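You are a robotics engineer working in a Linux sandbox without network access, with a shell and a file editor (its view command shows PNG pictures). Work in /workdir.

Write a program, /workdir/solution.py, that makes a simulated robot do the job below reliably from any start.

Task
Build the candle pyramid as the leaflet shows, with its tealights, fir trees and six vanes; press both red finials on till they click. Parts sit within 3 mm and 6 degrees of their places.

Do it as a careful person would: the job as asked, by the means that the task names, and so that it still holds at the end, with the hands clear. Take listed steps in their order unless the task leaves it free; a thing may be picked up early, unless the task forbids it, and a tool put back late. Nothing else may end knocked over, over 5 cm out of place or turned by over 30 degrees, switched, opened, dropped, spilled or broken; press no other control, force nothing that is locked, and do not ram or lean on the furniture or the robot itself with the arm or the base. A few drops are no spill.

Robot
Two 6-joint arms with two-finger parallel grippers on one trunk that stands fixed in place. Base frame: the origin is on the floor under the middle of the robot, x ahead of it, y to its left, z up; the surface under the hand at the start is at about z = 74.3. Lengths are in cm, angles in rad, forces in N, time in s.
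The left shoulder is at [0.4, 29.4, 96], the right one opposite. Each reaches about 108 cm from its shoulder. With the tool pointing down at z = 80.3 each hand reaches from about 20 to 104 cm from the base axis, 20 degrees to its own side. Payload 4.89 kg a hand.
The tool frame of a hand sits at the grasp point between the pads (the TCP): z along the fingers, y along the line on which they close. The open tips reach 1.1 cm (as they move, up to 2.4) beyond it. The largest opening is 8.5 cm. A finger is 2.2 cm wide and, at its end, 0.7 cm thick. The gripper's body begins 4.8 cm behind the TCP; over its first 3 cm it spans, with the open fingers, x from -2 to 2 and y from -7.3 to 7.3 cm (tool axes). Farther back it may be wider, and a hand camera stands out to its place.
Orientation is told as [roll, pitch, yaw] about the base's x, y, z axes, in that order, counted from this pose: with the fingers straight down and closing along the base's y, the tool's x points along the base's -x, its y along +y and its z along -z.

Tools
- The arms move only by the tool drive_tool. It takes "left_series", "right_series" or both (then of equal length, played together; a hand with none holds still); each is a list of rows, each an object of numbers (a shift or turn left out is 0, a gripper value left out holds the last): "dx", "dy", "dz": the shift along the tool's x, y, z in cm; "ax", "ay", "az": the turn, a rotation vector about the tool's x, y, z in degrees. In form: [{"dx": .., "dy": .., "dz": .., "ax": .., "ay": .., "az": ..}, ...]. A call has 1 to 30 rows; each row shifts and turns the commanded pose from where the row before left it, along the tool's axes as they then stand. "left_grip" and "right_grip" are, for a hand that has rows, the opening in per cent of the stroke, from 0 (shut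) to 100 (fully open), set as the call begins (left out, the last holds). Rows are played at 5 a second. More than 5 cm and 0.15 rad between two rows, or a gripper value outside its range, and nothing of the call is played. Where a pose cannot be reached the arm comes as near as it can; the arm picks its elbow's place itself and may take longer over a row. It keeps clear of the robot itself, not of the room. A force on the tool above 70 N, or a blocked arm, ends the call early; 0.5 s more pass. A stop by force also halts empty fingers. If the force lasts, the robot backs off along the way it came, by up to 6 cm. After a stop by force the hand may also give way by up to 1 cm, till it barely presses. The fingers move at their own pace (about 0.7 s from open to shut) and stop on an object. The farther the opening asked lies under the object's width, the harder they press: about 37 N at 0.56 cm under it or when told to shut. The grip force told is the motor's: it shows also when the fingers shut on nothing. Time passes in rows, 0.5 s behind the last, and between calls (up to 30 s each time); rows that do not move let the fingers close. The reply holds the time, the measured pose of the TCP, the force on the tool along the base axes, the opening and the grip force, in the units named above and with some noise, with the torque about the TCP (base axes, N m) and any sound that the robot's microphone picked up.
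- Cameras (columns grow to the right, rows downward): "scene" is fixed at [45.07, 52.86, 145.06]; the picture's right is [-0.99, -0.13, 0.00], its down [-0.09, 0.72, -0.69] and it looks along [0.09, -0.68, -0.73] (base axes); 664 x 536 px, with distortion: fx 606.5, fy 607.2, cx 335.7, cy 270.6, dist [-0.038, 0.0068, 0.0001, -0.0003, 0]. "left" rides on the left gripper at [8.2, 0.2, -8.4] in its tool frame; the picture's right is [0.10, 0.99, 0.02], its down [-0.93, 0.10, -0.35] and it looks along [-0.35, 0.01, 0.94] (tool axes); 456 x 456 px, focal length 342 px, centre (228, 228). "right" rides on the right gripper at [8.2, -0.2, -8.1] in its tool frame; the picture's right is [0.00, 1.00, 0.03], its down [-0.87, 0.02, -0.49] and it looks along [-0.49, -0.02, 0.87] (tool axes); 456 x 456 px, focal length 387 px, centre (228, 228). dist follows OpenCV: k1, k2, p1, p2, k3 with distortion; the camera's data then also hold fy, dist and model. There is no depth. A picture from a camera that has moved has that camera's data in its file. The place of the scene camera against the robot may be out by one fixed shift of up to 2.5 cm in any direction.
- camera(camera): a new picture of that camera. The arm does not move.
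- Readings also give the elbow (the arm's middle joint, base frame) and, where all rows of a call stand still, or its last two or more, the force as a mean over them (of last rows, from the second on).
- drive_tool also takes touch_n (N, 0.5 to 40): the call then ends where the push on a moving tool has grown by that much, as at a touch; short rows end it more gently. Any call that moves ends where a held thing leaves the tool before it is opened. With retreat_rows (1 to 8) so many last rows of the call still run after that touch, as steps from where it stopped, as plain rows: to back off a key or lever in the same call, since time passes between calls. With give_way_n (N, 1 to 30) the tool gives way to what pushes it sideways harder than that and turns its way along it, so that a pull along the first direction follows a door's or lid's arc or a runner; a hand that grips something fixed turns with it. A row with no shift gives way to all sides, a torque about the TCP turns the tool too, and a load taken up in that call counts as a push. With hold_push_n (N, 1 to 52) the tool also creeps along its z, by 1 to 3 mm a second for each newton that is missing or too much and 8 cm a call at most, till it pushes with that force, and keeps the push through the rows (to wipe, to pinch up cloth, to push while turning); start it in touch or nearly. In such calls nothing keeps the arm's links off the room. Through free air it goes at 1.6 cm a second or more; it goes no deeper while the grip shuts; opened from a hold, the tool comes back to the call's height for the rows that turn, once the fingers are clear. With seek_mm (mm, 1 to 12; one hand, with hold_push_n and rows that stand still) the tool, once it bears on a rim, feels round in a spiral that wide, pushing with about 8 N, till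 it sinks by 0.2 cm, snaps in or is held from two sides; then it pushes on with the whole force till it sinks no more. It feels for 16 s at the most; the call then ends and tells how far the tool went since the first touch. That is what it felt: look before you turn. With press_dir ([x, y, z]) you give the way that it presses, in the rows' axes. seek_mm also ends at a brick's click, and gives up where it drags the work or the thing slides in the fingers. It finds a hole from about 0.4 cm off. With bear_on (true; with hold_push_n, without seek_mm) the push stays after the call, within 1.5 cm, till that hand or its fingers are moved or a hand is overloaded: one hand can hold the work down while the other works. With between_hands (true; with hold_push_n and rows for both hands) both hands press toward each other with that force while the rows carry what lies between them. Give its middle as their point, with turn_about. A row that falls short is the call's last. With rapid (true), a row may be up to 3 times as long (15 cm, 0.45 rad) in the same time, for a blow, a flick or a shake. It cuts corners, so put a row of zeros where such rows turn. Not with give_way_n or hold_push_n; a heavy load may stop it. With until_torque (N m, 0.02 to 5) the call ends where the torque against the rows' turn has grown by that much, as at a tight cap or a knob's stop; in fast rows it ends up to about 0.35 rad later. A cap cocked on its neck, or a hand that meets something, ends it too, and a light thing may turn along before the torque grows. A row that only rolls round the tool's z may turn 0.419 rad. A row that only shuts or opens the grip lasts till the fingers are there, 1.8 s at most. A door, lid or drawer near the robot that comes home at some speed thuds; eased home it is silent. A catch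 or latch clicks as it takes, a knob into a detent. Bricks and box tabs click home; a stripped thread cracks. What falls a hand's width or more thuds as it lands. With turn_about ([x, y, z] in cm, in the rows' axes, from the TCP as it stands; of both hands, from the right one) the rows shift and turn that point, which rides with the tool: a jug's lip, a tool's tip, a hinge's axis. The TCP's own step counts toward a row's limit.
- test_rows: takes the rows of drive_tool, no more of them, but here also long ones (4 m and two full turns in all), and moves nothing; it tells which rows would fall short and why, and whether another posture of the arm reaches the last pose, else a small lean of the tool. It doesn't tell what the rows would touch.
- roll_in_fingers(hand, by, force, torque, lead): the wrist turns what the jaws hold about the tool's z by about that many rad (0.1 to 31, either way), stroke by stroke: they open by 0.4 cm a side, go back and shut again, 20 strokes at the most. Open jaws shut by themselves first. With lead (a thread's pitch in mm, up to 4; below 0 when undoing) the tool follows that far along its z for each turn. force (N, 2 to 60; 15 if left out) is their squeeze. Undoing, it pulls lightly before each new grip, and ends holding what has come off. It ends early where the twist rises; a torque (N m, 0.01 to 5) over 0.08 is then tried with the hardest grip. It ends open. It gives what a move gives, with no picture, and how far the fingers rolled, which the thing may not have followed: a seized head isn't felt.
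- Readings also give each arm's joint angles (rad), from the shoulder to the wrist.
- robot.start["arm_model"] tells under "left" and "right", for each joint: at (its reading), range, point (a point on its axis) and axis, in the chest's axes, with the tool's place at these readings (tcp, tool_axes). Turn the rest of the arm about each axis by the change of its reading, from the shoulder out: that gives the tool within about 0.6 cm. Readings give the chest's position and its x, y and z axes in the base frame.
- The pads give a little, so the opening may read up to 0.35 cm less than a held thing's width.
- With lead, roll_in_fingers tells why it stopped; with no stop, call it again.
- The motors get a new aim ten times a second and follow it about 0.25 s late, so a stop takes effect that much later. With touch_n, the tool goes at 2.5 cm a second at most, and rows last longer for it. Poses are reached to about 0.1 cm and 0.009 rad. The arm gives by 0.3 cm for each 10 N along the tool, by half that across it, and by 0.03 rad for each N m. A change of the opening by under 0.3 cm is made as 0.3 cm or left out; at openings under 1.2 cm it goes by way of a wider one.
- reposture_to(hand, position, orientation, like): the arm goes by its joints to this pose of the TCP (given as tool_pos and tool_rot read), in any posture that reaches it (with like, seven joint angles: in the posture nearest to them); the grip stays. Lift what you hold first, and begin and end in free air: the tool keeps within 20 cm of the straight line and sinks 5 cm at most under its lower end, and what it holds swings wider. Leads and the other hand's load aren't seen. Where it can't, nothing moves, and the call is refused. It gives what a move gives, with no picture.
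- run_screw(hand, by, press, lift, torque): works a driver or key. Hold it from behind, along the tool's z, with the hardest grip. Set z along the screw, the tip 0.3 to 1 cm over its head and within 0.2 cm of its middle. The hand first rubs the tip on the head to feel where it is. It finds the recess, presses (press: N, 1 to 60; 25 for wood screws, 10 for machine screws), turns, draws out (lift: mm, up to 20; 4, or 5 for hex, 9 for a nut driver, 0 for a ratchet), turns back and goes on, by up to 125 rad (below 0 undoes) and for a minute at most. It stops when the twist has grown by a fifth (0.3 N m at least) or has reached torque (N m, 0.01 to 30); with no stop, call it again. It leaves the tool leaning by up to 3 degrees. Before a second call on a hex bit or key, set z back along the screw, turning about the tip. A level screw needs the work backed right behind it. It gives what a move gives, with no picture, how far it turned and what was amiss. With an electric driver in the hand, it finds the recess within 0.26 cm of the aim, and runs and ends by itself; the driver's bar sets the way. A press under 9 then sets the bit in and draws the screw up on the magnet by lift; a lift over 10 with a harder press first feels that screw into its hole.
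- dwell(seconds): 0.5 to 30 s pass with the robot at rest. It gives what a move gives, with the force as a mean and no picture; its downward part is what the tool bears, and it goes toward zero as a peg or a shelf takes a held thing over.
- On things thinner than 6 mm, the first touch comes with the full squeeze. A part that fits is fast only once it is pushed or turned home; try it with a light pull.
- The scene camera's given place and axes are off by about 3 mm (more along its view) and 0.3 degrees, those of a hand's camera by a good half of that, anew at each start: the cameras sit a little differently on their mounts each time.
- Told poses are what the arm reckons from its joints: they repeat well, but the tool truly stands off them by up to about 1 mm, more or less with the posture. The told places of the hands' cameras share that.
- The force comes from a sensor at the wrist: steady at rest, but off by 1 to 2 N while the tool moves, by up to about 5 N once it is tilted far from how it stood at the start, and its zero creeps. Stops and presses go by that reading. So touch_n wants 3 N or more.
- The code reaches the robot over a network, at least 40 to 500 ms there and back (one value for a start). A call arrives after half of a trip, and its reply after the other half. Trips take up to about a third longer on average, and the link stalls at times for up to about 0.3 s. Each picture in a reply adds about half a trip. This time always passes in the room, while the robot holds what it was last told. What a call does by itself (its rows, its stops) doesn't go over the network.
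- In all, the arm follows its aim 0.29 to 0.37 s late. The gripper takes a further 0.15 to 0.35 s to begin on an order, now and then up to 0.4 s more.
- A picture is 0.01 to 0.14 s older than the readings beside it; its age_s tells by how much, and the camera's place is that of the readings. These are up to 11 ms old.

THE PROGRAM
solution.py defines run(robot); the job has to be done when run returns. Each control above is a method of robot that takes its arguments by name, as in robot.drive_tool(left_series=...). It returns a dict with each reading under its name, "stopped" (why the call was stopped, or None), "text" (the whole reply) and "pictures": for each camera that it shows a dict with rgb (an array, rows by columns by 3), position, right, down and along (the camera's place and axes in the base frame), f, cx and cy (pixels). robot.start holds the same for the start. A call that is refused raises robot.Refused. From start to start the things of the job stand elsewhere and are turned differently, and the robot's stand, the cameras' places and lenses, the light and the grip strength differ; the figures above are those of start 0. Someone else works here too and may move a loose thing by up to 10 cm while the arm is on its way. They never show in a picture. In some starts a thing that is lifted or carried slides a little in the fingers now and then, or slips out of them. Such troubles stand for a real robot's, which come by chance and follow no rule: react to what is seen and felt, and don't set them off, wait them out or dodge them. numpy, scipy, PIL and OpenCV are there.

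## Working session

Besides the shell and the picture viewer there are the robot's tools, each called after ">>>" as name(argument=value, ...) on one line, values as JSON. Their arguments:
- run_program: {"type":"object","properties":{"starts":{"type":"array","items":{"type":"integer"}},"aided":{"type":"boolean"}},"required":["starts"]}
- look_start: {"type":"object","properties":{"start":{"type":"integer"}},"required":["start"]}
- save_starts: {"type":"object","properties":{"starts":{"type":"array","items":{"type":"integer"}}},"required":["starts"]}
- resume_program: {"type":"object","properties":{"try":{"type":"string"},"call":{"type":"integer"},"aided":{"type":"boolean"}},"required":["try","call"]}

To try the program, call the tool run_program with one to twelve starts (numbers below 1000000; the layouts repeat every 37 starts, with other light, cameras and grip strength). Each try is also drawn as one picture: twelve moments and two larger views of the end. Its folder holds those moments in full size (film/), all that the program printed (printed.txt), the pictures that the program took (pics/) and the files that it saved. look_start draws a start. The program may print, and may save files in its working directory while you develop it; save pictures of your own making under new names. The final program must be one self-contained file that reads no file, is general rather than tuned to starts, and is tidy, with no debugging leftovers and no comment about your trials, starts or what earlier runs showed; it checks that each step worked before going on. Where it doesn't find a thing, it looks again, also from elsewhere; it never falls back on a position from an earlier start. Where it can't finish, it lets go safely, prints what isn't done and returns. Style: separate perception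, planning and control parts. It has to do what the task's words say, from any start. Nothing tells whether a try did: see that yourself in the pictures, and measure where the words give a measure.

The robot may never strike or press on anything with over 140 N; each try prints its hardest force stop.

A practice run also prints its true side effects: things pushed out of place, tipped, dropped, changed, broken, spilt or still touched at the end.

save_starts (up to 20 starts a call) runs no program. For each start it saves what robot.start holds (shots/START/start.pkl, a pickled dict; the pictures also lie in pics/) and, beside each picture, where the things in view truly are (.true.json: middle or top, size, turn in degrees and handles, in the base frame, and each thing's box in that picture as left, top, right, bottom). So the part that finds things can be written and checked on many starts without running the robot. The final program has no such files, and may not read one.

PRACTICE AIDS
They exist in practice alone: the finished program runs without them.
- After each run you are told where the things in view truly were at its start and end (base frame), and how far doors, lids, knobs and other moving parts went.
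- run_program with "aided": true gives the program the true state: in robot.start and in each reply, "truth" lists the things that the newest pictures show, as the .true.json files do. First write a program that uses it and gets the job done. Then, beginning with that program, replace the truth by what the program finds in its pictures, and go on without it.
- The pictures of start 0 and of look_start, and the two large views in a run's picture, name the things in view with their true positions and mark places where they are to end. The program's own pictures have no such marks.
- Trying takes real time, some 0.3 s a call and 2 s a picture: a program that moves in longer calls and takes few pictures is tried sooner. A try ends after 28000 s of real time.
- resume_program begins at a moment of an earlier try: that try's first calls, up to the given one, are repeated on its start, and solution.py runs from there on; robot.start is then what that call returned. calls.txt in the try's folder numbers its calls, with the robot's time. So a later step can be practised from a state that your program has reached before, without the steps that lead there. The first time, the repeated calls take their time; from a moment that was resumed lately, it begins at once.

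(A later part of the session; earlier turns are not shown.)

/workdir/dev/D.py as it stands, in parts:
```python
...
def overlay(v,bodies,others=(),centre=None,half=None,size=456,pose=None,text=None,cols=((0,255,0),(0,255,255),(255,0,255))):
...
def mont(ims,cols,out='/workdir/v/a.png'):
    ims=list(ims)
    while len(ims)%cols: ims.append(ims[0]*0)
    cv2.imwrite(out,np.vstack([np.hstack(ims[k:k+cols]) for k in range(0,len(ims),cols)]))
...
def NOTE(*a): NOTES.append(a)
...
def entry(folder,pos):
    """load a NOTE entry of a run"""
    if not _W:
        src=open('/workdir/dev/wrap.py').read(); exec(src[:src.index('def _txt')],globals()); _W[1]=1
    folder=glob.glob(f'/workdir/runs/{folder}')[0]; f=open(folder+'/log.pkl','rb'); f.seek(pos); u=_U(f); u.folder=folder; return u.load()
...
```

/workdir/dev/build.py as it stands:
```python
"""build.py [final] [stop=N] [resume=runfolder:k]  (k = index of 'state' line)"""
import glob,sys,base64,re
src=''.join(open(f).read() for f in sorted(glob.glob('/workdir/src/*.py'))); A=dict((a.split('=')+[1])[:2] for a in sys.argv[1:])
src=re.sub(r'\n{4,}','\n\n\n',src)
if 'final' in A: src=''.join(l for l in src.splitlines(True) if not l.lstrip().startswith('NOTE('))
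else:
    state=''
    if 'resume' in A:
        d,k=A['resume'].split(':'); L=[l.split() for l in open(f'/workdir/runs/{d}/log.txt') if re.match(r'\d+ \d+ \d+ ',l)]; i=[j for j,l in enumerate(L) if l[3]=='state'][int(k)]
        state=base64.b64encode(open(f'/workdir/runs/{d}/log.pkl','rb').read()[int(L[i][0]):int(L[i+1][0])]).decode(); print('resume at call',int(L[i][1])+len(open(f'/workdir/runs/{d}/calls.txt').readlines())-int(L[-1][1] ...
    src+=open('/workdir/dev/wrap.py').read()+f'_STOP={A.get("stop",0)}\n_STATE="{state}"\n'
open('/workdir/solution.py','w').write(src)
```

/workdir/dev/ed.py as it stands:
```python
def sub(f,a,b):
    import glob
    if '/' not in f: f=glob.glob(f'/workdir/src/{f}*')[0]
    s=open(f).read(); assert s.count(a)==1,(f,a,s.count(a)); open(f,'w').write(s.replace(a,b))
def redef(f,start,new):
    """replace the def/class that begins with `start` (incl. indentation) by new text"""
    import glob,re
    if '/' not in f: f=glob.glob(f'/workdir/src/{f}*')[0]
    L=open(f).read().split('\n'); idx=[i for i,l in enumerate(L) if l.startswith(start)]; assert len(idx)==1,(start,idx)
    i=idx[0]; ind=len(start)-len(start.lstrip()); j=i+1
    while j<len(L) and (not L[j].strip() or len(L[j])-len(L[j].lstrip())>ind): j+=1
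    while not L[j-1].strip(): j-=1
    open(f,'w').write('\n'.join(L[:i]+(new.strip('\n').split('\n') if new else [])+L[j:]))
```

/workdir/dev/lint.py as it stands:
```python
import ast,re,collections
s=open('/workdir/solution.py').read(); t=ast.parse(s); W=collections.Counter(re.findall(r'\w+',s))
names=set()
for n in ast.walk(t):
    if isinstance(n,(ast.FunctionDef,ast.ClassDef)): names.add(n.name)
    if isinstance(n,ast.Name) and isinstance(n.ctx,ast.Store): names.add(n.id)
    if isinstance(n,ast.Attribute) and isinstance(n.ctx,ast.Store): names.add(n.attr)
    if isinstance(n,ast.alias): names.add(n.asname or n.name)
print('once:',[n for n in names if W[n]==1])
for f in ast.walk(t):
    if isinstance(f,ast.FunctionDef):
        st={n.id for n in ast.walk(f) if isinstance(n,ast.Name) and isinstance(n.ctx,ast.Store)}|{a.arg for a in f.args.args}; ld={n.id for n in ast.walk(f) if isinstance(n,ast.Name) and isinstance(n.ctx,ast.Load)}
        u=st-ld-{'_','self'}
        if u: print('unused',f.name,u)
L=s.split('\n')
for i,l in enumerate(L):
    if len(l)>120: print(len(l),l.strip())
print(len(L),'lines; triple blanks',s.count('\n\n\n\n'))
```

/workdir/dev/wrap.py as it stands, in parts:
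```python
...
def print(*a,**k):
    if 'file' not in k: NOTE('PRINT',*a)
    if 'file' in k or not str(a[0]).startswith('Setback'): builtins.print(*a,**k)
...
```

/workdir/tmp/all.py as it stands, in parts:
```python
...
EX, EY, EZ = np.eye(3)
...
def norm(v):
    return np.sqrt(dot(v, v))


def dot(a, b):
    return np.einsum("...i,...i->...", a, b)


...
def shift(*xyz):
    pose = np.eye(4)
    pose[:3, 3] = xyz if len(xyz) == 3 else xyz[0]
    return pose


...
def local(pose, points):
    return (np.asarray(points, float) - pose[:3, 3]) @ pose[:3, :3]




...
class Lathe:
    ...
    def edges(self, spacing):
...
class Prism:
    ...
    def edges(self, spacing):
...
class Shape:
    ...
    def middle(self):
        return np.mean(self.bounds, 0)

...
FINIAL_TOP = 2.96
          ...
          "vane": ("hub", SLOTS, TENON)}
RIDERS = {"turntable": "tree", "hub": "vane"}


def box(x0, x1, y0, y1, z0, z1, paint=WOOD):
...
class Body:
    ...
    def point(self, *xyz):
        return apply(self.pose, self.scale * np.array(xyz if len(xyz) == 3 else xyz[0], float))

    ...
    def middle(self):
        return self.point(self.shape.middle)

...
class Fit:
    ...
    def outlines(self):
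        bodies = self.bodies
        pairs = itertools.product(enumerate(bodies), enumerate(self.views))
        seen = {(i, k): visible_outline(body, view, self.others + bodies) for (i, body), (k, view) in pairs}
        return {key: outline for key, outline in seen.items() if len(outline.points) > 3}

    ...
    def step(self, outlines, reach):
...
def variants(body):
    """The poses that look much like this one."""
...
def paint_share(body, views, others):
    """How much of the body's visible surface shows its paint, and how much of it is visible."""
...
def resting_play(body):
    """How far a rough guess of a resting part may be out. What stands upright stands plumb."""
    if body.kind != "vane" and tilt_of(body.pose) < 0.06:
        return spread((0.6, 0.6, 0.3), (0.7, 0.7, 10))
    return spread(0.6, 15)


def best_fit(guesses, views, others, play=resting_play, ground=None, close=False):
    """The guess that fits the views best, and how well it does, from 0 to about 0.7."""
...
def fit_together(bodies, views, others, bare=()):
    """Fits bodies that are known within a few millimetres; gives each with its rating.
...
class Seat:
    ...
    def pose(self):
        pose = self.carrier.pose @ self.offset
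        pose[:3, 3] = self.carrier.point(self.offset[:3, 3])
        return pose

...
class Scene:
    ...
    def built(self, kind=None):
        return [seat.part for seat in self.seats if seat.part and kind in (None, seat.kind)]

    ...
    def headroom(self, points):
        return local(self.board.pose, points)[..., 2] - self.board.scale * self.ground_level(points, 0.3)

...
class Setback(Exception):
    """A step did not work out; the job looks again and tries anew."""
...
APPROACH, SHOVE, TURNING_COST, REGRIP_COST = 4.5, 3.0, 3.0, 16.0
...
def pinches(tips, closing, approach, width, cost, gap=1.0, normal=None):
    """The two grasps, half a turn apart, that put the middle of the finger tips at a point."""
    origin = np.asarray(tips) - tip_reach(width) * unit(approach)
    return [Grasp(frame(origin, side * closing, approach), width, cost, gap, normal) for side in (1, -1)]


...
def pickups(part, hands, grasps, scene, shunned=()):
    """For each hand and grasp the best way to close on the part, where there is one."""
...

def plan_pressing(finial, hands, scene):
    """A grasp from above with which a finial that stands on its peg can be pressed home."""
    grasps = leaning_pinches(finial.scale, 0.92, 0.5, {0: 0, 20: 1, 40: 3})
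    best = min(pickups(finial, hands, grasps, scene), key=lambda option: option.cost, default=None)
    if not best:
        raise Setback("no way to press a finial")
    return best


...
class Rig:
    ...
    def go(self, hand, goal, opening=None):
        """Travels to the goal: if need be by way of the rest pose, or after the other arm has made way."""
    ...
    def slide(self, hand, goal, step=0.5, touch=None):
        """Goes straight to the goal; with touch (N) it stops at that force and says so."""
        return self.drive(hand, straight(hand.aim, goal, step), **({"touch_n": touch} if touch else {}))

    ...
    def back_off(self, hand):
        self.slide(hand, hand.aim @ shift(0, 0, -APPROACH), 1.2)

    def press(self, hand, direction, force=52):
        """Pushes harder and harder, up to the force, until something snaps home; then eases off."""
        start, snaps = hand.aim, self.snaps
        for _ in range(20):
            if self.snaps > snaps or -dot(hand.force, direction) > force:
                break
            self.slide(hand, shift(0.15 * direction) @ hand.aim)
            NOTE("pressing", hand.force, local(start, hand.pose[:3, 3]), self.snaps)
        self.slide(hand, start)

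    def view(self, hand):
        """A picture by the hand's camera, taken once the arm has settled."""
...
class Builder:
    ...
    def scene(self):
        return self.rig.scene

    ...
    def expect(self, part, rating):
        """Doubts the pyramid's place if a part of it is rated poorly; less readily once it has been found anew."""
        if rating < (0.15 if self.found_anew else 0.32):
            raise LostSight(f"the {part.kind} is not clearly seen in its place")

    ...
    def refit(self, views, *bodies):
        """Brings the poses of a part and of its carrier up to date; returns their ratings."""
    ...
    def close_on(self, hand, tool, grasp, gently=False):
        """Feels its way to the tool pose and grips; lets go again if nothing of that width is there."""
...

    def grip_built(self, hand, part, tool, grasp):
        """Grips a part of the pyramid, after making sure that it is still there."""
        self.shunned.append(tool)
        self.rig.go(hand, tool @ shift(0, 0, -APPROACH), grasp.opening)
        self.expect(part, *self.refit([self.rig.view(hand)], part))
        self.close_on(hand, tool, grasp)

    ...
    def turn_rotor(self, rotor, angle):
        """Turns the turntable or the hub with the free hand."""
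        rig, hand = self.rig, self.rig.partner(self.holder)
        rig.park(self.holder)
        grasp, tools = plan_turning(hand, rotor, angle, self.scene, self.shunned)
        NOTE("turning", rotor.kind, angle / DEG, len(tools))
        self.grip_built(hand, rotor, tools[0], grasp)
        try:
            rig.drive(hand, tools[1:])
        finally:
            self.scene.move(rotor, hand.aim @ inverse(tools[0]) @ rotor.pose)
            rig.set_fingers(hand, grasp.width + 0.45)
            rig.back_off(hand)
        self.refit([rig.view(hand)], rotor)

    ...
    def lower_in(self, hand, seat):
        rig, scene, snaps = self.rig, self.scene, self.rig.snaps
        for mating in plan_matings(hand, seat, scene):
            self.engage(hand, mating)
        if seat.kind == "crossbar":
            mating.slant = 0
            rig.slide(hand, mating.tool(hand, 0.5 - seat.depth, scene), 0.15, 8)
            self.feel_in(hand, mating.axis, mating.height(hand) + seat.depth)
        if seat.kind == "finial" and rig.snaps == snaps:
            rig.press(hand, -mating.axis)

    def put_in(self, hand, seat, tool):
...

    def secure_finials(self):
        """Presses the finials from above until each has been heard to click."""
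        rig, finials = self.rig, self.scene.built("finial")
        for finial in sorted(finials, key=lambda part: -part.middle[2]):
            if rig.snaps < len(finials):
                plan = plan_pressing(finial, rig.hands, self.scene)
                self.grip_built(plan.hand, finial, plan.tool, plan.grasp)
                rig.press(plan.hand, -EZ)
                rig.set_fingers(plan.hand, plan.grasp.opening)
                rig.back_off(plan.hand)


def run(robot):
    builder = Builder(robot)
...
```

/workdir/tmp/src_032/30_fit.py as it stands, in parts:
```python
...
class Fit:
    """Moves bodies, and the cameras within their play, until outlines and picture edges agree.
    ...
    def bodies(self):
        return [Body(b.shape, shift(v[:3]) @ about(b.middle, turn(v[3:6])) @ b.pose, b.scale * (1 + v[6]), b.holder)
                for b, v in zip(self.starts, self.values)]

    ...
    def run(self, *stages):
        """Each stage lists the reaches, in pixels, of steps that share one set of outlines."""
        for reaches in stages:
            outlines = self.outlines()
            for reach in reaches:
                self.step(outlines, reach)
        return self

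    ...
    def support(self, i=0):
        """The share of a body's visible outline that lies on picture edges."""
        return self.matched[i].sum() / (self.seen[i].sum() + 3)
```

```bash
cd /workdir && sed -n 40,58p src/20_models.py; awk '$2>=385 && $2<=640' runs/036_start449/log.txt | grep -v -E " route | there | miss |checked" | cut -c1-190; sed -n 1,60p dev/D.py | grep -E "^def |^class "
```

```text
                  Lathe([(0, DISC_FOOT), (4.16, DISC_FOOT), (4.16, DISC_TOP), (0.666, DISC_TOP),
                         (0.666, 9.35), (0.45, 9.55), (0, 9.55)], WOOD),
                  Lathe([(0.285, 9.55), (0.285, 19.98), (0.12, SPINDLE_TOP), (0, SPINDLE_TOP)], STEEL)],
                 [round_hole(hole, 0.33) for hole in TREE_HOLES])


def tree_shape():
    return Shape([Lathe([(0, 0), (0.21, 0), (0.283, 0.07), (0.283, TREE_PEG)], WOOD),
                  Lathe([(0, TREE_PEG), (0.665, TREE_PEG), (0.665, 1.62)], BROWN),
                  Lathe([(0, 1.62), (1.147, 1.62), (1.147, 2.5), (0.61, 3.36), (0.968, 3.36), (0.968, 3.62),
                         (0.45, 4.57), (0.69, 4.57), (0.69, 4.85), (0, 6.24)], GREEN)], spacing=0.15)


def post_shape():
    return Shape([Lathe([(0, 0), (0.4, 0), (0.48, 0.08), (0.48, POST_PEG), (0.958, POST_PEG), (0.958, 2.68),
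                         (0.7, 2.96), (0.9, 3.51), (0.67, 4.01), (0.862, 4.71), (0.862, 10.2), (0.68, 10.9),
                         (0.9, 11.4), (0.68, 11.87), (0.958, 12.12), (0.958, POST_SHOULDER),
                         (0.383, POST_SHOULDER), (0.383, 15.42), (0.28, POST_TOP), (0, POST_TOP)], WOOD)])

888132 385 754 inspected post 0.32 31.38 97.25
895690 385 754 pickup post left 6.76 1.75 37.86 [47.44 19.79 78.47]
905455 392 773 gripped False 1.75 1.73 43.80 [3.10 1.30 0.60]
905689 394 775 refit post 0.22 [0.76 -0.03 -0.17] [0.04 -7.08 -0.04]
912614 405 803 refit post 0.44 [-0.49 -0.01 0.92] [0.07 6.38 1.98] base 0.52 [0.04 0.06 -0.07] [0.00 -0.01 -0.06]
921604 406 806 PRINT Setback: the post is not over its place.
921794 418 831 refit post 0.38 [-0.13 -0.02 0.02] [-0.31 1.06 1.13] base 0.50 [-0.02 -0.01 -0.00] [0.02 0.03 0.01]
931327 422 840 felt True 1.64 0.60 [4.10 0.30 1.30]
931559 423 841 felt True 1.64 0.60 [4.40 0.30 2.10]
931875 433 858 refit post 0.40 [-0.15 0.00 -0.01] [0.09 1.13 0.23] base 0.50 [0.01 0.00 0.00] [0.01 -0.01 -0.01]
941046 435 864 felt True 1.73 0.58 [4.30 0.40 1.80]
941278 436 865 felt True 1.73 0.58 [4.40 0.30 1.60]
941594 446 882 refit post 0.38 [-0.14 0.00 0.01] [0.07 1.09 -0.13] base 0.49 [0.01 -0.00 0.01] [-0.01 -0.04 0.00]
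951127 450 890 felt True 1.70 0.60 [4.10 0.20 1.90]
951359 451 891 felt True 1.70 0.60 [4.40 0.40 2.00]
951675 460 907 refit post 0.40 [-0.10 0.03 -0.02] [0.06 0.77 0.34] base 0.49 [-0.00 -0.00 -0.01] [0.01 0.02 0.01]
961027 463 914 felt True 1.58 0.58 [4.70 -0.20 1.90]
961259 464 915 felt True 1.58 0.58 [4.50 -0.10 1.70]
961575 473 929 refit post 0.38 [-0.12 -0.02 0.01] [0.03 0.85 0.15] base 0.48 [-0.00 0.01 0.02] [-0.01 -0.01 0.03]
970927 476 936 felt True 1.66 0.58 [4.60 0.60 2.10]
971159 477 938 felt True 1.66 0.57 [4.80 0.60 1.90]
971475 487 954 refit post 0.41 [-0.06 0.02 -0.01] [0.05 0.60 0.80] base 0.49 [-0.02 0.00 -0.00] [-0.00 0.03 -0.02]
980827 490 961 felt True 1.70 0.58 [4.50 0.50 1.70]
981059 491 963 felt True 1.70 0.58 [4.90 0.40 2.40]
981291 493 965 PRINT Setback: the post does not go in.
981516 506 996 refit post 0.42 [-0.01 0.01 -0.03] [0.30 0.28 3.33] base 0.54 [0.03 -0.01 0.00] [0.01 -0.05 -0.02]
990868 509 1003 felt True 1.61 0.58 [-1.10 -2.40 2.10]
991100 510 1004 felt True 1.61 0.58 [-0.90 -2.40 2.00]
991416 519 1025 refit post 0.40 [-0.05 -0.01 0.00] [-0.14 0.28 3.91] base 0.56 [-0.02 0.00 -0.02] [0.01 0.03 0.01]
1000587 521 1031 felt True 1.63 0.59 [-1.20 -2.70 1.90]
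1000819 522 1032 felt True 1.63 0.59 [-1.00 -2.60 2.50]
1001135 531 1052 refit post 0.40 [-0.01 -0.01 -0.00] [0.06 0.12 4.22] base 0.56 [0.03 0.01 0.02] [-0.00 0.01 -0.03]
1010306 533 1058 felt True 1.64 0.55 [-0.70 -2.20 1.80]
1010538 534 1059 felt True 1.64 0.55 [-1.00 -2.40 2.30]
1010854 543 1078 refit post 0.40 [-0.01 0.03 -0.00] [0.05 0.13 -2.86] base 0.56 [-0.01 -0.01 0.00] [-0.01 -0.04 0.02]
1020206 546 1085 felt True 1.70 0.57 [-0.40 -1.90 2.00]
1020438 547 1086 felt True 1.70 0.57 [-0.60 -2.10 1.40]
1020754 556 1106 refit post 0.41 [-0.00 -0.02 -0.00] [0.04 -0.01 4.31] base 0.55 [-0.00 -0.01 0.01] [0.01 -0.02 0.06]
1030106 559 1113 felt True 1.68 0.57 [-1.00 -2.10 1.60]
1030338 560 1114 felt True 1.68 0.57 [-1.00 -2.10 1.70]
1030654 569 1133 refit post 0.41 [-0.01 0.03 0.01] [-0.02 0.02 -1.47] base 0.56 [-0.01 0.01 -0.01] [0.01 0.02 -0.04]
1039825 571 1139 felt True 1.59 0.57 [-1.10 -2.00 2.20]
1040057 572 1141 felt True 1.59 0.57 [-0.70 -2.00 2.00]
1040289 574 1143 PRINT Setback: the post does not go in.
1040597 594 1192 post [0.12 0.11 0.08 0.08]
1040786 594 1192 post [0.51 0.09 0.07 0.04]
1040975 594 1192 collected {}
1052057 600 1203 inspected post 0.43 1.34 85.23
1059617 600 1203 pickup post right 7.38 1.75 26.14 [64.94 -18.01 77.93]
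1069385 606 1216 gripped False 1.75 1.73 49.80 [1.50 0.20 0.00]
1069619 608 1218 refit post 0.34 [0.03 -0.00 -0.04] [0.43 -0.21 0.01]
1076544 619 1245 refit post 0.49 [-0.05 0.05 0.02] [-0.02 0.46 -4.24] base 0.61 [-0.01 -0.04 -0.00] [0.07 -0.02 -0.04]
1085714 621 1252 felt True 1.63 -0.03 [3.80 -0.40 0.70]
1085946 625 1255 refit post 0.49 [-0.02 0.00 -0.01] [-0.09 0.13 -2.18] base 0.64 [-0.01 -0.01 -0.01] [-0.00 -0.00 0.05]
1093893 625 1255 placed post [-0.05 0.00 -0.03] [0.03 -0.04 0.00]
1094138 625 1255 state
1141491 633 1274 inspected crossbar 0.58 0.04 0.81
1149052 633 1274 pickup crossbar left 2.73 2.50 0.81 [31.76 -4.38 78.52]
1158875 639 1289 gripped False 2.50 2.52 67.90 [-1.70 4.20 7.20]
def load_views(n):
def truth(n):
def overlay(v,bodies,others=(),centre=None,half=None,size=456,pose=None,text=None,cols=((0,255,0),(0,255,255),(255,0,255))):
def mont(ims,cols,out='/workdir/v/a.png'):
def cal_views(n):
def true_bodies(n,s):
def paramfit(make,p0,sig,obs,reaches=(3,2,1.5,1,1,.8)):
```

```bash
cd /workdir && grep -n -E "^def |^class " dev/D.py | tail -8; sed -n '/^def entry/,/^def /p' dev/D.py | head -20; cat src/42_track.py; sed -n '/^def variants/,/^def /p;/^def best_fit/,/^def /p' src/40_find.py src/30_fit.py; awk '$2>=330 && $2<=386' runs/036_start449/log.txt | grep -v -E " route | there | miss |checked" | cut -c1-190
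```

```text
47:def paramfit(make,p0,sig,obs,reaches=(3,2,1.5,1,1,.8)):
63:def NOTE(*a): NOTES.append(a)
66:def entry(folder,pos):
71:def lines(folder,tag):
74:def tiles(e,half=4,size=300,raw=False,focus=None):
83:def _picmap(folder):
87:def _picfile(folder,name): return _picmap(folder)[int(name.split('_')[0])-1]
88:class Replay:
def entry(folder,pos):
    """load a NOTE entry of a run"""
    if not _W:
        src=open('/workdir/dev/wrap.py').read(); exec(src[:src.index('def _txt')],globals()); _W[1]=1
    folder=glob.glob(f'/workdir/runs/{folder}')[0]; f=open(folder+'/log.pkl','rb'); f.seek(pos); u=_U(f); u.folder=folder; return u.load()
def lines(folder,tag):


ARM_PLAY = spread(0.04, 0.05)


def close_play(body):
    """How far a known body may be out. A held one can slide and swivel between the pads."""
    if body.holder:
        return spread((0.3, 0.15, 0.3), (4, 7, 4))
    if body.kind == "base":
        return spread(0.15, (0.05, 0.05, 0.4))
    return spread(0.25, (2.5, 2.5, 8))


def slid(body):
    """A held part as it is believed to be, and as it may have slid or swivelled between the pads."""
    turns = DEG * np.array([13 * EY, 28 * EY] + [13 * EX, 13 * EZ] * (body.kind != "crossbar"))
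    changes = [about(2 * EZ, turn(sign * vector)) for vector in turns for sign in (1, -1)]
    changes += [shift(length * axis) for axis in (EX, EZ) for length in (0.5, -0.5)]
    return variants(body) + [body.at(change @ body.pose) for change in changes]


def spin_of(rotor, riders, views, others):
    """The angle by which a rotor has turned, from the paint of the trees or vanes on it."""
    angles = np.arange(-180, 180, 2) * DEG
    poses = np.array([rotor.pose @ turn(EZ * angle) for angle in angles])
    score = -0.05 * abs(angles)
    for view in views:
        free = 1 - covered(view, [each for each in others if each.kind in ("tealight", "finial") or each.holder])
        for rider in riders:
            paint = GREEN if rider.kind == "tree" else RED
            marks = rider.point(rider.shape.skin[rider.shape.skin[:, 6] == paint, :3][::3])
            pixels = view.project(carried(poses, local(rotor.pose, marks)))
            score += (view.shows(pixels) * sample(np.float32(free * (view.paint(paint) - 0.3)), pixels)).mean(1)
    return angles[score.argmax()]


def fit_together(bodies, views, others, bare=()):
    """Fits bodies that are known within a few millimetres; gives each with its rating.

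    The bare ones are rotors that carry nothing and may have turned by any angle.
    """
    def fitted(guesses):
        return Fit([(guess, close_play(guess)) for guess in guesses], views, others, jitter=ARM_PLAY)

    def beside(body, group):
        return others + [each for each in group if each is not body]

    rough = fitted(bodies).run((6, 4), (3, 2, 1.5)).bodies
    fit = fitted([spun_onto_holes(guess, views, beside(guess, rough)) if body in bare else guess
                  for body, guess in zip(bodies, rough)]).run((2.5, 2, 1.5), (1.2, 1, 1))
    found = fit.bodies
    return [(body, fit.support(i) * paint_share(body, views, beside(body, found))[0]) for i, body in enumerate(found)]


def refound_base(base, built, views):
    """The best fit of the base plate: where it was, or round about where a rough search has it now."""
    rough = rough_base(views, [base.pose[2, 3]])
    poses = [base.pose] + [shift(step) @ rough for step in lattice((-1.2, 0, 1.2), (-1.2, 0, 1.2), [0])]
    fits = [Fit([(base.at(pose), spread((1, 1, 0.05), (0.05, 0.05, 4)))], views,
                [part.at(pose @ inverse(base.pose) @ part.pose) for part in built], jitter=ARM_PLAY) for pose in poses]
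    return max((fit.run((7, 5, 4), (3, 2, 1.5), (1.5, 1)) for fit in fits), key=Fit.support)


def is_gone(body, view, others):
    """Whether a view clearly shows that the body is not where it was."""
    share, visible = paint_share(body, [view], others)
    if visible < 0.3:
        return False
    support = Fit([(body, spread(0.1, 1))], [view], others).run((3, 2, 1.5, 1.2)).support()
    NOTE("there", body.kind, visible, share, support)
    return share * support < 0.1
def variants(body):
    """The poses that look much like this one."""
    kind = body.kind
    if kind == "vane":
        return [body, body.at(body.pose @ VANE_FLIP)]
    if body.holder:
        return [body]
    if kind == "tealight":
        leans = [turn(0.25 * heading(k * np.pi / 2)) for k in range(4)]
        return [body] + [body.at(about(body.point(0, 0, 1.5), lean) @ body.pose) for lean in leans]
    if kind in ("finial", "tree", "post") and tilt_of(body.pose) > 1:
        return [body, body.at(about(body.middle, turn(EZ * np.pi)) @ body.pose)]
    return [body]


def paint_share(body, views, others):
def best_fit(guesses, views, others, play=resting_play, ground=None, close=False):
    """The guess that fits the views best, and how well it does, from 0 to about 0.7."""
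    first = guesses[0]
    middle = lambda view: apply(first.parent(view), first.middle)
    views = sorted((view for view in views if view.shows(view.project(middle(view)), -40)),
                   key=lambda view: norm(view.eye - middle(view)))[:5]
    if not views:
        return first, 0.0
    others = [other for other in others if any(other.near_line(first, view) for view in views)]

    def fitted(guess, *stages):
        fit = Fit([(guess, play(guess))], views, others, ground=ground).run(*stages)
        return fit, fit.support() * paint_share(fit.bodies[0], views, others)[0]

    coarse = [(8, 6), (5, 4, 3)] if close else [(4, 3)]
    trials = [fitted(guess, *coarse, (2, 1.5, 1.2)) for guess in guesses]
    fit = trials[np.argmax([rating * (1 if k else 1.1) for k, (_, rating) in enumerate(trials)])][0]
    if first.kind in HOLES:
        fit = fitted(spun_onto_holes(fit.bodies[0], views, others), (2, 1.5))[0]
    body = fit.run((1.5, 1), (1, 1)).bodies[0]
    return body, fit.support() * paint_share(body, views, others)[0]


def seeds(kind, evidence, rotations, count):
778872 331 653 refit post 0.46 [-0.03 -0.00 0.04] [0.13 0.03 0.04]
785797 343 683 refit post 0.53 [0.01 0.01 0.04] [0.01 -0.12 4.82] base 0.59 [-0.03 -0.05 0.04] [0.03 0.03 0.04]
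795330 348 693 felt True 1.67 0.01 [-0.70 -0.40 0.80]
795562 352 696 refit post 0.55 [-0.01 0.04 -0.00] [0.07 -0.11 -3.75] base 0.61 [-0.02 -0.01 0.04] [-0.02 -0.01 0.11]
803509 352 696 placed post [-0.03 0.03 -0.03] [0.00 -0.11 -0.00]
803754 352 696 state
851981 358 711 inspected post 0.51 1.31 0.07
859539 358 711 pickup post left 0.88 1.94 0.07 [52.96 30.06 89.56]
869295 364 725 gripped False 1.94 1.92 68.20 [0.10 0.90 -0.20]
869529 366 727 refit post 0.46 [-0.11 -0.07 0.05] [-0.14 0.13 -0.00]
876370 368 731 stopped stopped in row 11 (left hand): the held thing left the tool; the comma 1.12 0.00
876486 368 731 PRINT Setback: a post slipped out of the fingers.
876677 379 744 post [0.10 0.08 0.07 0.07]
876866 379 744 post [0.70 0.08 0.06 0.02]
877055 379 744 collected {}
888132 385 754 inspected post 0.32 31.38 97.25
895690 385 754 pickup post left 6.76 1.75 37.86 [47.44 19.79 78.47]
```

```bash
cd /workdir/dev && sed -n 74,82p D.py && cat > q.py <<'E'
from D import *
e=entry('036_start449',888132)
_,kind,rating,ap,tl,views,part,found,others=e
e0=entry('036_start449',877055)
p0=[p for p in e0[3].loose if p.kind=='post'][0]
print(p0.pose,found.pose)
ims=[]
for g in variants(p0):
    b,r=best_fit([g],views,others,ground=e0[3],close=True)
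    print(r,b.middle,b.pose[:3,2])
    for v in views:
        ims.append(overlay(v,[b],others,centre=b.middle,half=9,size=400,text=f'{r:.2f}'))
mont(ims,2)
E
OMP_NUM_THREADS=1 python q.py
```

```text
def tiles(e,half=4,size=300,raw=False,focus=None):
    if e[0]=='refit': V,B,O=e[2],[f for f,_ in e[4]],e[5]
    elif e[0]=='inspected': V,B,O=e[5],[e[7]],e[8]
    elif e[0]=='shown': V,B,O=e[3],[e[5]],[]
    elif e[0]=='checked': return [overlay(e[2],[] if raw else e[3].loose,size=size)]
    elif e[0]=='collected': return [overlay(v,[] if raw else e[3].loose,size=size) for v in e[2]]
    c=B[0].middle if focus is None else B[0].point(focus)
    return [overlay(v,[] if raw else B,O,apply(B[0].parent(v),c),half,size,text=v.name) for v in V]
@lru_cache(None)
[[ 0.39  0.89  0.22 45.97]
 [-0.02  0.25 -0.97 25.24]
 [-0.92  0.37  0.11 76.  ]
 [ 0.    0.    0.    1.  ]] [[-0.34 -0.91 -0.22 49.42]
 [-0.2  -0.16  0.97 10.08]
 [-0.92  0.37 -0.13 77.88]
 [ 0.    0.    0.    1.  ]]
0.6166417920773893 [47.71 17.61 76.87] [ 0.21 -0.97  0.11]
0.32013420887832117 [47.69 17.67 76.89] [-0.22  0.97 -0.13]
```

View /workdir/v/a.png

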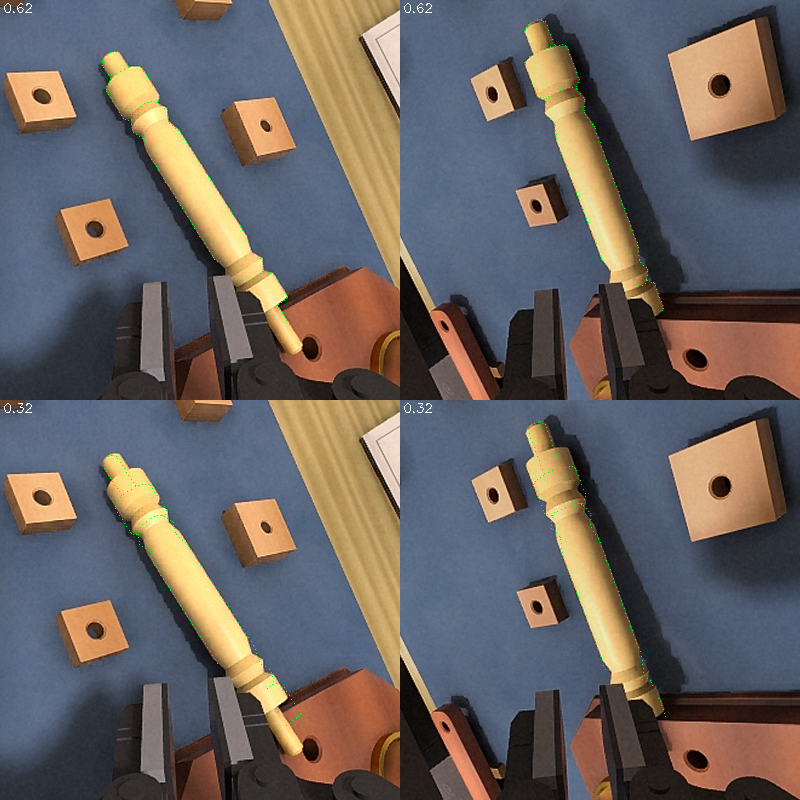

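```bash
cd /workdir/dev && cat > q.py <<'E'
from D import *
e=entry('036_start449',888132)
_,kind,rating,ap,tl,views,part,found,others=e
e0=entry('036_start449',877055)
sc=e0[3]
print(part.pose[:3,2], best_fit(variants(part),views,others,ground=sc,close=True)[1])
for g in variants(part):
    fit=Fit([(g,resting_play(g))],views,others,ground=sc)
    for st in [(8,6),(5,4,3),(2,1.5,1.2),(1.5,1),(1,1)]:
        fit.run(st); b=fit.bodies[0]
        print(st,round(fit.support(),2),round(paint_share(b,views,others)[0],2),local(g.pose,b.pose[:3,3]),b.pose[:3,2])
E
OMP_NUM_THREADS=1 python q.py; sed -n '/^class Fit/,/^def /p' ../src/30_fit.py
```

```text
[ 0.22 -0.97  0.11] 0.32013420887832117
(8, 6) 0.75 0.99 [0.01 0.05 0.02] [ 0.21 -0.97  0.11]
(5, 4, 3) 0.71 0.99 [0.02 0.06 0.02] [ 0.21 -0.97  0.11]
(2, 1.5, 1.2) 0.2 0.99 [-0.03  0.06  0.03] [ 0.22 -0.97  0.11]
(1.5, 1) 0.29 0.99 [0.01 0.05 0.02] [ 0.21 -0.97  0.11]
(1, 1) 0.62 0.99 [0.01 0.05 0.01] [ 0.21 -0.97  0.11]
(8, 6) 0.37 0.95 [-1.18  0.42  0.14] [-0.24  0.97 -0.04]
(5, 4, 3) 0.45 0.97 [-1.53  0.64  0.19] [-0.22  0.97 -0.1 ]
(2, 1.5, 1.2) 0.38 0.98 [-1.61  0.7   0.21] [-0.22  0.97 -0.11]
(1.5, 1) 0.34 0.98 [-1.65  0.73  0.24] [-0.22  0.97 -0.12]
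(1, 1) 0.33 0.98 [-1.71  0.75  0.27] [-0.22  0.97 -0.13]
class Fit:
    """Moves bodies, and the cameras within their play, until outlines and picture edges agree.

    unknown pairs each body with its spread. A camera's play has a part that all of its views
    share (mounts) and a part of each view's own (jitter). With ground (the scene), the
    first body is kept from sinking into what it lies on.
    """

    def __init__(self, unknown, views, others=(), mounts=None, jitter=FIXED, ground=None):
        self.starts, self.views, self.others = [body for body, _ in unknown], views, list(others)
        self.names, self.ground = sorted({view.camera for view in views}), ground
        self.spreads = np.array([s for _, s in unknown] + [(mounts or {}).get(n, FIXED) for n in self.names]
                                + [jitter] * len(views))
        self.values = np.zeros_like(self.spreads)
        self.seen, self.matched = np.zeros((2, len(unknown), len(views)))

    @property
    def bodies(self):
        return [Body(b.shape, shift(v[:3]) @ about(b.middle, turn(v[3:6])) @ b.pose, b.scale * (1 + v[6]), b.holder)
                for b, v in zip(self.starts, self.values)]

    def rows_of(self, k):
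        return [len(self.starts) + self.names.index(self.views[k].camera), len(self.starts) + len(self.names) + k]

    def camera(self, k):
        value = self.values[self.rows_of(k)].sum(0)
        return self.views[k].pose @ shift(value[:3]) @ turn(value[3:6])

    def mount(self, name):
        value = self.values[len(self.starts) + self.names.index(name)]
        return shift(value[:3]) @ turn(value[3:6])

    def outlines(self):
        bodies = self.bodies
        pairs = itertools.product(enumerate(bodies), enumerate(self.views))
        seen = {(i, k): visible_outline(body, view, self.others + bodies) for (i, body), (k, view) in pairs}
        return {key: outline for key, outline in seen.items() if len(outline.points) > 3}

    def run(self, *stages):
        """Each stage lists the reaches, in pixels, of steps that share one set of outlines."""
        for reaches in stages:
            outlines = self.outlines()
            for reach in reaches:
                self.step(outlines, reach)
        return self

    def step(self, outlines, reach):
        information = np.diag(self.spreads.ravel() ** -2)
        pull = -information @ self.values.ravel()
        bodies = self.bodies
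        self.seen, self.matched = np.zeros((2, len(bodies), len(self.views)))
        for (i, k), outline in outlines.items():
            body, view, camera = bodies[i], self.views[k], self.camera(k)
            match, parent = EdgeMatch(body, outline, view, camera, reach), body.parent(view)
            growth = dot(match.points - apply(parent, body.pose[:3, 3]), match.gradient)
            sway = np.c_[-match.jacobian(camera[:3, 3], camera[:3, :3]), 0 * growth]
            jacobian = np.c_[match.jacobian(apply(parent, body.middle), parent[:3, :3]), growth, sway, sway]
            columns = (7 * np.array([i, *self.rows_of(k)])[:, None] + np.arange(7)).ravel()
            weights = match.weights(reach) * np.where((reach > 2.6) & (outline.rank < 2), 0.2, 1)
            weighted = jacobian.T * weights / (0.25 + 0.25 * reach) ** 2
            information[np.ix_(columns, columns)] += weighted @ jacobian
            pull[columns] += weighted @ match.offset
            self.seen[i, k], self.matched[i, k] = match.share.sum(), weights.sum()
        if self.ground:
            points = bodies[0].point(bodies[0].shape.edges[:, :3])
            depth = -self.ground.headroom(points)
            points, depth = points[depth > 0.03], depth[depth > 0.03] - 0.03
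            jacobian = np.c_[0 * points + EZ, cross(points - bodies[0].middle, EZ)]
            weighted = jacobian.T / (0.02 * reach) ** 2 / (len(depth) + 3)
            information[:6, :6] += weighted @ jacobian
            pull[:6] += weighted @ depth
        self.values += np.linalg.solve(information, pull).reshape(-1, 7)

    def support(self, i=0):
        """The share of a body's visible outline that lies on picture edges."""
        return self.matched[i].sum() / (self.seen[i].sum() + 3)
```

```bash
cd /workdir && cat src/45_scene.py | sed -n 1,122p | grep -n -E "def ground_level|def headroom" -A9
```

```text
106:    def ground_level(self, points, inset=0.0):
107-        """The level of base plate, board or table under each point, in the board's own frame."""
108-        over = [within_plate(*self.base.footing(points), inset), within_board(*self.board.footing(points), inset)]
109-        return np.select(over, [0, MAT_Z], TABLE_Z)
110-
111:    def headroom(self, points):
112-        return local(self.board.pose, points)[..., 2] - self.board.scale * self.ground_level(points, 0.3)
113-
114-    def fall_cost(self, points):
115-        """How bad it would be to drop a part from each point: least from low down and far from the table's edge."""
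116-        _, y, z = np.moveaxis(local(self.board.pose, points), -1, 0)
117-        scatter, over_pyramid = 3 + 0.25 * np.maximum(z, 0), np.hypot(*self.base.footing(points)) < 12
118-        return 0.08 * z + 16 * np.exp(-np.maximum(y - TABLE_EDGE, 0) / scatter) + over_pyramid
119-
120-    def area_round(self, point, reach):
```

```bash
cd /workdir/dev && cat > q.py <<'E'
from D import *
e=entry('036_start449',888132)
_,kind,rating,ap,tl,views,part,found,others=e
sc=entry('036_start449',877055)[3]
for gr in (sc,None):
    g=part
    fit=Fit([(g,resting_play(g))],views,others,ground=gr)
    for st in [(8,6),(5,4,3),(2,1.5,1.2),(1.5,1),(1,1)]:
        o=fit.outlines()
        for r in st:
            fit.step(o,r); b=fit.bodies[0]; d=-sc.headroom(b.point(b.shape.edges[:,:3]))
            print(r,round(fit.support(),2),(d>0.03).sum(),round(d.max(),2),fit.values[0])
print(resting_play(g))
E
OMP_NUM_THREADS=1 python q.py
```

```text
8 0.75 2 0.04 [-0.01 -0.02  0.01  0.   -0.   -0.01 -0.  ]
6 0.75 2 0.04 [-0.02 -0.02  0.01 -0.    0.01 -0.01 -0.  ]
5 0.75 2 0.04 [-0.02 -0.02  0.01  0.   -0.   -0.01 -0.  ]
4 0.75 2 0.03 [-0.02 -0.02  0.01 -0.04  0.17 -0.03 -0.  ]
3 0.71 2 0.05 [-0.02 -0.02  0.01 -0.    0.02 -0.01 -0.  ]
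2 0.78 2 0.05 [-0.02 -0.02  0.01 -0.    0.   -0.01 -0.  ]
1.5 0.75 1 0.04 [-0.02 -0.02  0.01 -0.11  0.49 -0.07 -0.  ]
1.2 0.2 0 0.0 [ 0.01 -0.02  0.04 -0.08  0.35 -0.05 -0.  ]
1.5 0.62 2 0.05 [-0.01 -0.02  0.01 -0.   -0.   -0.01 -0.  ]
1 0.29 2 0.04 [-0.02 -0.02  0.01 -0.04  0.19 -0.03 -0.  ]
1 0.68 2 0.05 [-0.02 -0.02  0.01 -0.02  0.08 -0.02 -0.  ]
1 0.62 1 0.05 [-0.02 -0.02  0.01 -0.06  0.25 -0.04 -0.  ]
8 0.75 2 0.04 [-0.01 -0.02  0.01  0.   -0.   -0.01 -0.  ]
6 0.75 2 0.04 [-0.02 -0.02  0.01 -0.    0.01 -0.01 -0.  ]
5 0.75 2 0.04 [-0.02 -0.02  0.01  0.   -0.   -0.01 -0.  ]
4 0.75 2 0.03 [-0.02 -0.02  0.01 -0.04  0.18 -0.03 -0.  ]
3 0.71 2 0.05 [-0.02 -0.02  0.01 -0.01  0.02 -0.01 -0.  ]
2 0.78 2 0.05 [-0.02 -0.02  0.01  0.   -0.   -0.01 -0.  ]
1.5 0.75 1 0.04 [-0.02 -0.02  0.01 -0.1   0.45 -0.06 -0.  ]
1.2 0.22 1 0.03 [-0.   -0.02  0.02 -0.06  0.26 -0.04 -0.  ]
1.5 0.72 2 0.05 [-0.02 -0.02  0.01 -0.   -0.   -0.01 -0.  ]
1 0.4 2 0.04 [-0.02 -0.02  0.01 -0.04  0.17 -0.03 -0.  ]
1 0.68 2 0.05 [-0.02 -0.02  0.01 -0.   -0.   -0.01 -0.  ]
1 0.55 2 0.04 [-0.02 -0.02  0.01 -0.03  0.15 -0.03 -0.  ]
[0.6  0.6  0.6  0.26 0.26 0.26 0.  ]
```

```bash
cd /workdir/dev && cp -r ../src ../tmp/src_036 && cat > e.py <<'E'
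from ed import *
sub('20','''RIDERS = {"turntable": "tree", "hub": "vane"}
''','''RIDERS = {"turntable": "tree", "hub": "vane"}
ROUND = ("tealight", "tree", "post", "finial")
''')
sub('30','''    def step(self, outlines, reach):
        information = np.diag(self.spreads.ravel() ** -2)
        pull''','''    def prior(self):
        """What is known without the pictures. A round part's spin doesn't show, so it is held fast."""
        information = np.diag(self.spreads.ravel() ** -2)
        for i, body in enumerate(self.starts):
            if body.kind in ROUND:
                turns = slice(7 * i + 3, 7 * i + 6)
                information[turns, turns] += 1e6 * np.outer(body.pose[:3, 2], body.pose[:3, 2])
        return information

    def step(self, outlines, reach):
        information = self.prior()
        pull''')
redef('60','def plan_pressing','''
def plan_pressing(finial, hands, scene, shunned):
    """A hand and a tool pose with the tips of the shut fingers on top of a finial."""
    grasps = [grasp for lean in (0, 0.15, 0.3)
              for grasp in pinches(finial.scale * FINIAL_TOP * EZ, EY, [lean, 0, -1], 0, 10 * lean, gap=0)]
    best = min(pickups(finial, hands, grasps, scene, shunned), key=lambda option: option.cost, default=None)
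    if not best:
        raise Setback("no way to press a finial")
    return best.hand, best.tool
''')
redef('70','    def press(','''
    def press(self, hand, direction, force):
        """Pushes harder and harder, up to the force, until something snaps home; then eases off."""
        start, snaps = hand.aim, self.snaps
        for _ in range(28):
            if self.snaps > snaps or -dot(hand.force, direction) > force:
                break
            self.slide(hand, shift(0.15 * direction) @ hand.aim)
            NOTE("pressing", hand.force, local(start, hand.pose[:3, 3]), self.snaps)
        self.slide(hand, start)
''')
redef('80','    def grip_built(','''
    def approach(self, hand, part, tool, opening):
        """Goes to just before a part of the pyramid and makes sure that it is still there."""
        self.shunned.append(tool)
        self.rig.go(hand, tool @ shift(0, 0, -APPROACH), opening)
        self.expect(part, *self.refit([self.rig.view(hand)], part))
''')
sub('80','''        self.grip_built(hand, rotor, tools[0], grasp)
''','''        self.approach(hand, rotor, tools[0], grasp.opening)
        self.close_on(hand, tools[0], grasp)
''')
sub('80','''            rig.press(hand, -mating.axis)
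''','''            rig.press(hand, -mating.axis, 28)
''')
redef('80','    def secure_finials(','''
    def secure_finials(self):
        """Presses on the finials' tops until both have been heard to click, which a sliding grip may not achieve."""
        rig, finials = self.rig, self.scene.built("finial")
        for finial in 2 * sorted(finials, key=lambda part: -part.middle[2]):
            snaps = rig.snaps
            if snaps < len(finials):
                hand, tool = plan_pressing(finial, rig.hands, self.scene, self.shunned)
                self.approach(hand, finial, tool, 0)
                if rig.slide(hand, shift(0, 0, -0.7) @ tool, 0.25, 4) and rig.snaps == snaps:
                    rig.press(hand, -EZ, 52)
                rig.back_off(hand)
''')
E
python e.py && cd .. && python dev/build.py && python dev/lint.py; cat dev/par.sh; cat dev/t_find.py | head -40; grep -n "def kind" -B1 -A4 src/*.py
```

```text
once: ['persistent_id', 'persistent_load', '__getattr__', '__getitem__']
unused persistent_id {'s'}
129 NOTE("inspected", part.kind, rating, apart(found.pose, part.pose), tilt_of(found.pose) / DEG, views, part, found, others)
175 NOTE("refit", [(b.kind, r, local(b.pose, f.pose[:3, 3]), turn_vector(inverse(b.pose) @ f.pose) / DEG) for b, (f, r) in zip(bodies, fits)], views, bodies, fits, others)
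141 NOTE("inspected", part.kind, rating, apart(found.pose, part.pose), tilt_of(found.pose) / DEG, views, part, found, scene.things(part))
130 NOTE("pickup", kind, hand.side, plan.cost, plan.grasp.width, angle_between(plan.tool[:3, 2], -EZ) / DEG, plan.tool[:3, 3])
175 _REG={'base':BASE,'trunk':TRUNK,**SHAPES,**{f'b{i}':s for i,s in enumerate(BOARD)},**{f'k{i}':s for i,s in enumerate(KEEP_OUT)},**{f'u{i}':s for i,s in enumerate(UNSURVEYED)}}
146 extra=[l for l in rep['text'].split('\n') if l and not l.startswith(('left_','right_','chest','time_s','left joints','right joints'))]
260 if name=='drive_tool' or 'fall short' in rep['text']: print(s.n,s.t,{a:(len(b) if 'series' in a else b) for a,b in k.items()},extra,{a:b for a,b in rep.items() if a not in s.start and 'allow' not in a and 'mean' not in a},file=_F['raw'],flush=True)
158 if isinstance(o,View): return ('view',_F['robot'].ids.get(id(o.rgb)),{k:v for k,v in vars(o).items() if k not in('rgb','paints','channels','chroma')})
162 if isinstance(a,(list,tuple)) and not any(isinstance(x,(View,Body)) or isinstance(x,tuple) and isinstance(x[0],Body) for x in a): return ' '.join(map(_txt,a))
134 Builder.__init__=lambda s,r: s.__dict__.update(b.__dict__); Builder.survey=lambda s:None; b.rig.__dict__.setdefault("snaps",0)
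2856 lines; triple blanks 0
#!/bin/sh
# par.sh script args... : runs two at a time
s=$1; shift; cd /workdir/dev; echo "$@" | tr ' ' '\n' | OMP_NUM_THREADS=1 xargs -P2 -n1 python $s 2>&1
from D import *
for n in map(int,sys.argv[1:]):
    V,b=cal_views(n); known=[]; res=[]; NOTES.clear()
    for kind in RESTS:
        sc=Scene(b); sc.loose=known; f=find_parts(kind,COUNTS[kind],V,sc,WHOLE_TABLE); known+=f; res+=[(kind,x.pose) for x in f]
    print(n,len(known),' '.join(f'{k[:4]} {r[COUNTS[k]-1]:.2f}/{r[COUNTS[k]] if len(r)>COUNTS[k] else 0:.2f}' for k,r in NOTES)); pickle.dump(res,open(f'/workdir/tmp/found{n}.pkl','wb'))
    for t in truth(n):
        k=TRUEKINDS.get(t['name']); c=[x for (kk,_),x in zip(res,known) if kk==k]
        if not c: continue
        x=min(c,key=lambda x:norm(x.middle-t['centre'])); e=x.middle-t['centre']; dt=tilt_of(x.pose)/DEG-t.get('tilt',0)
        if norm(e)>.3 or abs(dt)>4: print('     ',k,e.round(2),round(dt),t.get('tilt',0))
src/30_fit.py-86-    @property
src/30_fit.py:87:    def kind(self):
src/30_fit.py-88-        return KINDS.get(self.shape, "base")
src/30_fit.py-89-
src/30_fit.py-90-    def parent(self, view):
src/30_fit.py-91-        return view.tools[self.holder] if self.holder else np.eye(4)
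```

```bash
cd /workdir/dev && cat > q.py <<'E'
from D import *
import collections
run=sys.argv[1]; R=collections.defaultdict(list)
for l in open(glob.glob(f'/workdir/runs/{run}/log.txt')[0]):
    w=l.split()
    if len(w)>4 and w[3]=='refit' and w[4] in ROUND:
        e=entry(run,int(w[0])); views,bodies,fits,others=e[2],e[3],e[4],e[5]
        new=fit_together([f for f,_ in fits],views,others,[])
        R[w[4],len(views)].append((fits[0][1],new[0][1],norm(fits[0][0].middle-new[0][0].middle)))
for k,v in sorted(R.items()):
    v=np.array(v); print(run,k,len(v),'old',v[:,0].mean().round(2),v[:,0].min().round(2),'new',v[:,1].mean().round(2),v[:,1].min().round(2),'moved',v[:,2].max().round(2))
E
./par.sh q.py 036_start793 036_start902; ./par.sh t_find.py 0 1 4 12
```

```text
036_start902 ('finial', 1) 2 old 0.46 0.45 new 0.46 0.45 moved 0.0
036_start902 ('finial', 2) 2 old 0.48 0.45 new 0.55 0.52 moved 0.15
036_start902 ('finial', 3) 2 old 0.43 0.43 new 0.43 0.43 moved 0.0
036_start902 ('finial', 4) 2 old 0.52 0.46 new 0.53 0.48 moved 0.01
036_start902 ('post', 1) 2 old 0.47 0.45 new 0.47 0.46 moved 0.0
036_start902 ('post', 2) 2 old 0.5 0.5 new 0.51 0.5 moved 0.01
036_start902 ('post', 3) 2 old 0.49 0.48 new 0.49 0.49 moved 0.0
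036_start902 ('post', 4) 2 old 0.49 0.46 new 0.49 0.46 moved 0.0
036_start902 ('tealight', 1) 4 old 0.63 0.56 new 0.63 0.56 moved 0.0
036_start902 ('tealight', 2) 4 old 0.61 0.55 new 0.61 0.55 moved 0.01
036_start902 ('tealight', 3) 4 old 0.51 0.46 new 0.51 0.46 moved 0.0
036_start902 ('tealight', 4) 4 old 0.57 0.53 new 0.57 0.53 moved 0.01
036_start902 ('tree', 1) 3 old 0.49 0.42 new 0.49 0.41 moved 0.0
036_start902 ('tree', 2) 3 old 0.58 0.55 new 0.58 0.55 moved 0.0
036_start902 ('tree', 3) 3 old 0.46 0.44 new 0.46 0.44 moved 0.0
036_start902 ('tree', 4) 3 old 0.47 0.44 new 0.47 0.44 moved 0.0
036_start793 ('finial', 1) 7 old 0.35 0.24 new 0.35 0.26 moved 0.12
036_start793 ('finial', 2) 2 old 0.33 0.32 new 0.4 0.39 moved 0.04
036_start793 ('finial', 3) 8 old 0.32 0.3 new 0.32 0.3 moved 0.01
036_start793 ('finial', 4) 2 old 0.43 0.41 new 0.43 0.42 moved 0.01
036_start793 ('post', 1) 2 old 0.43 0.43 new 0.43 0.43 moved 0.0
036_start793 ('post', 2) 2 old 0.51 0.5 new 0.52 0.51 moved 0.0
036_start793 ('post', 3) 2 old 0.52 0.51 new 0.52 0.51 moved 0.0
036_start793 ('post', 4) 2 old 0.5 0.47 new 0.5 0.47 moved 0.0
036_start793 ('tealight', 1) 4 old 0.64 0.55 new 0.64 0.55 moved 0.0
036_start793 ('tealight', 2) 4 old 0.63 0.55 new 0.63 0.55 moved 0.0
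036_start793 ('tealight', 3) 4 old 0.53 0.41 new 0.53 0.41 moved 0.01
036_start793 ('tealight', 4) 4 old 0.54 0.5 new 0.55 0.51 moved 0.01
036_start793 ('tree', 1) 3 old 0.48 0.33 new 0.48 0.33 moved 0.01
036_start793 ('tree', 2) 3 old 0.56 0.49 new 0.56 0.49 moved 0.0
036_start793 ('tree', 3) 3 old 0.47 0.44 new 0.47 0.44 moved 0.0
036_start793 ('tree', 4) 3 old 0.49 0.45 new 0.49 0.45 moved 0.0
1 20 cros 0.70/0.24 hub 0.70/0.15 turn 0.68/0.12 post 0.44/0.12 teal 0.42/0.10 tree 0.43/0.03 fini 0.58/0.29 vane 0.46/0.05
0 20 cros 0.57/0.10 hub 0.59/0.07 turn 0.53/0.06 post 0.26/0.09 teal 0.33/0.13 tree 0.32/0.03 fini 0.54/0.19 vane 0.32/0.04
      vane [0.11 0.09 0.06] 8 101
4 20 cros 0.59/0.24 hub 0.61/0.16 turn 0.69/0.10 post 0.47/0.13 teal 0.42/0.13 tree 0.45/0.04 fini 0.64/0.23 vane 0.47/0.05
12 20 cros 0.75/0.23 hub 0.69/0.15 turn 0.70/0.05 post 0.35/0.07 teal 0.49/0.11 tree 0.41/0.03 fini 0.23/0.20 vane 0.31/0.11
```

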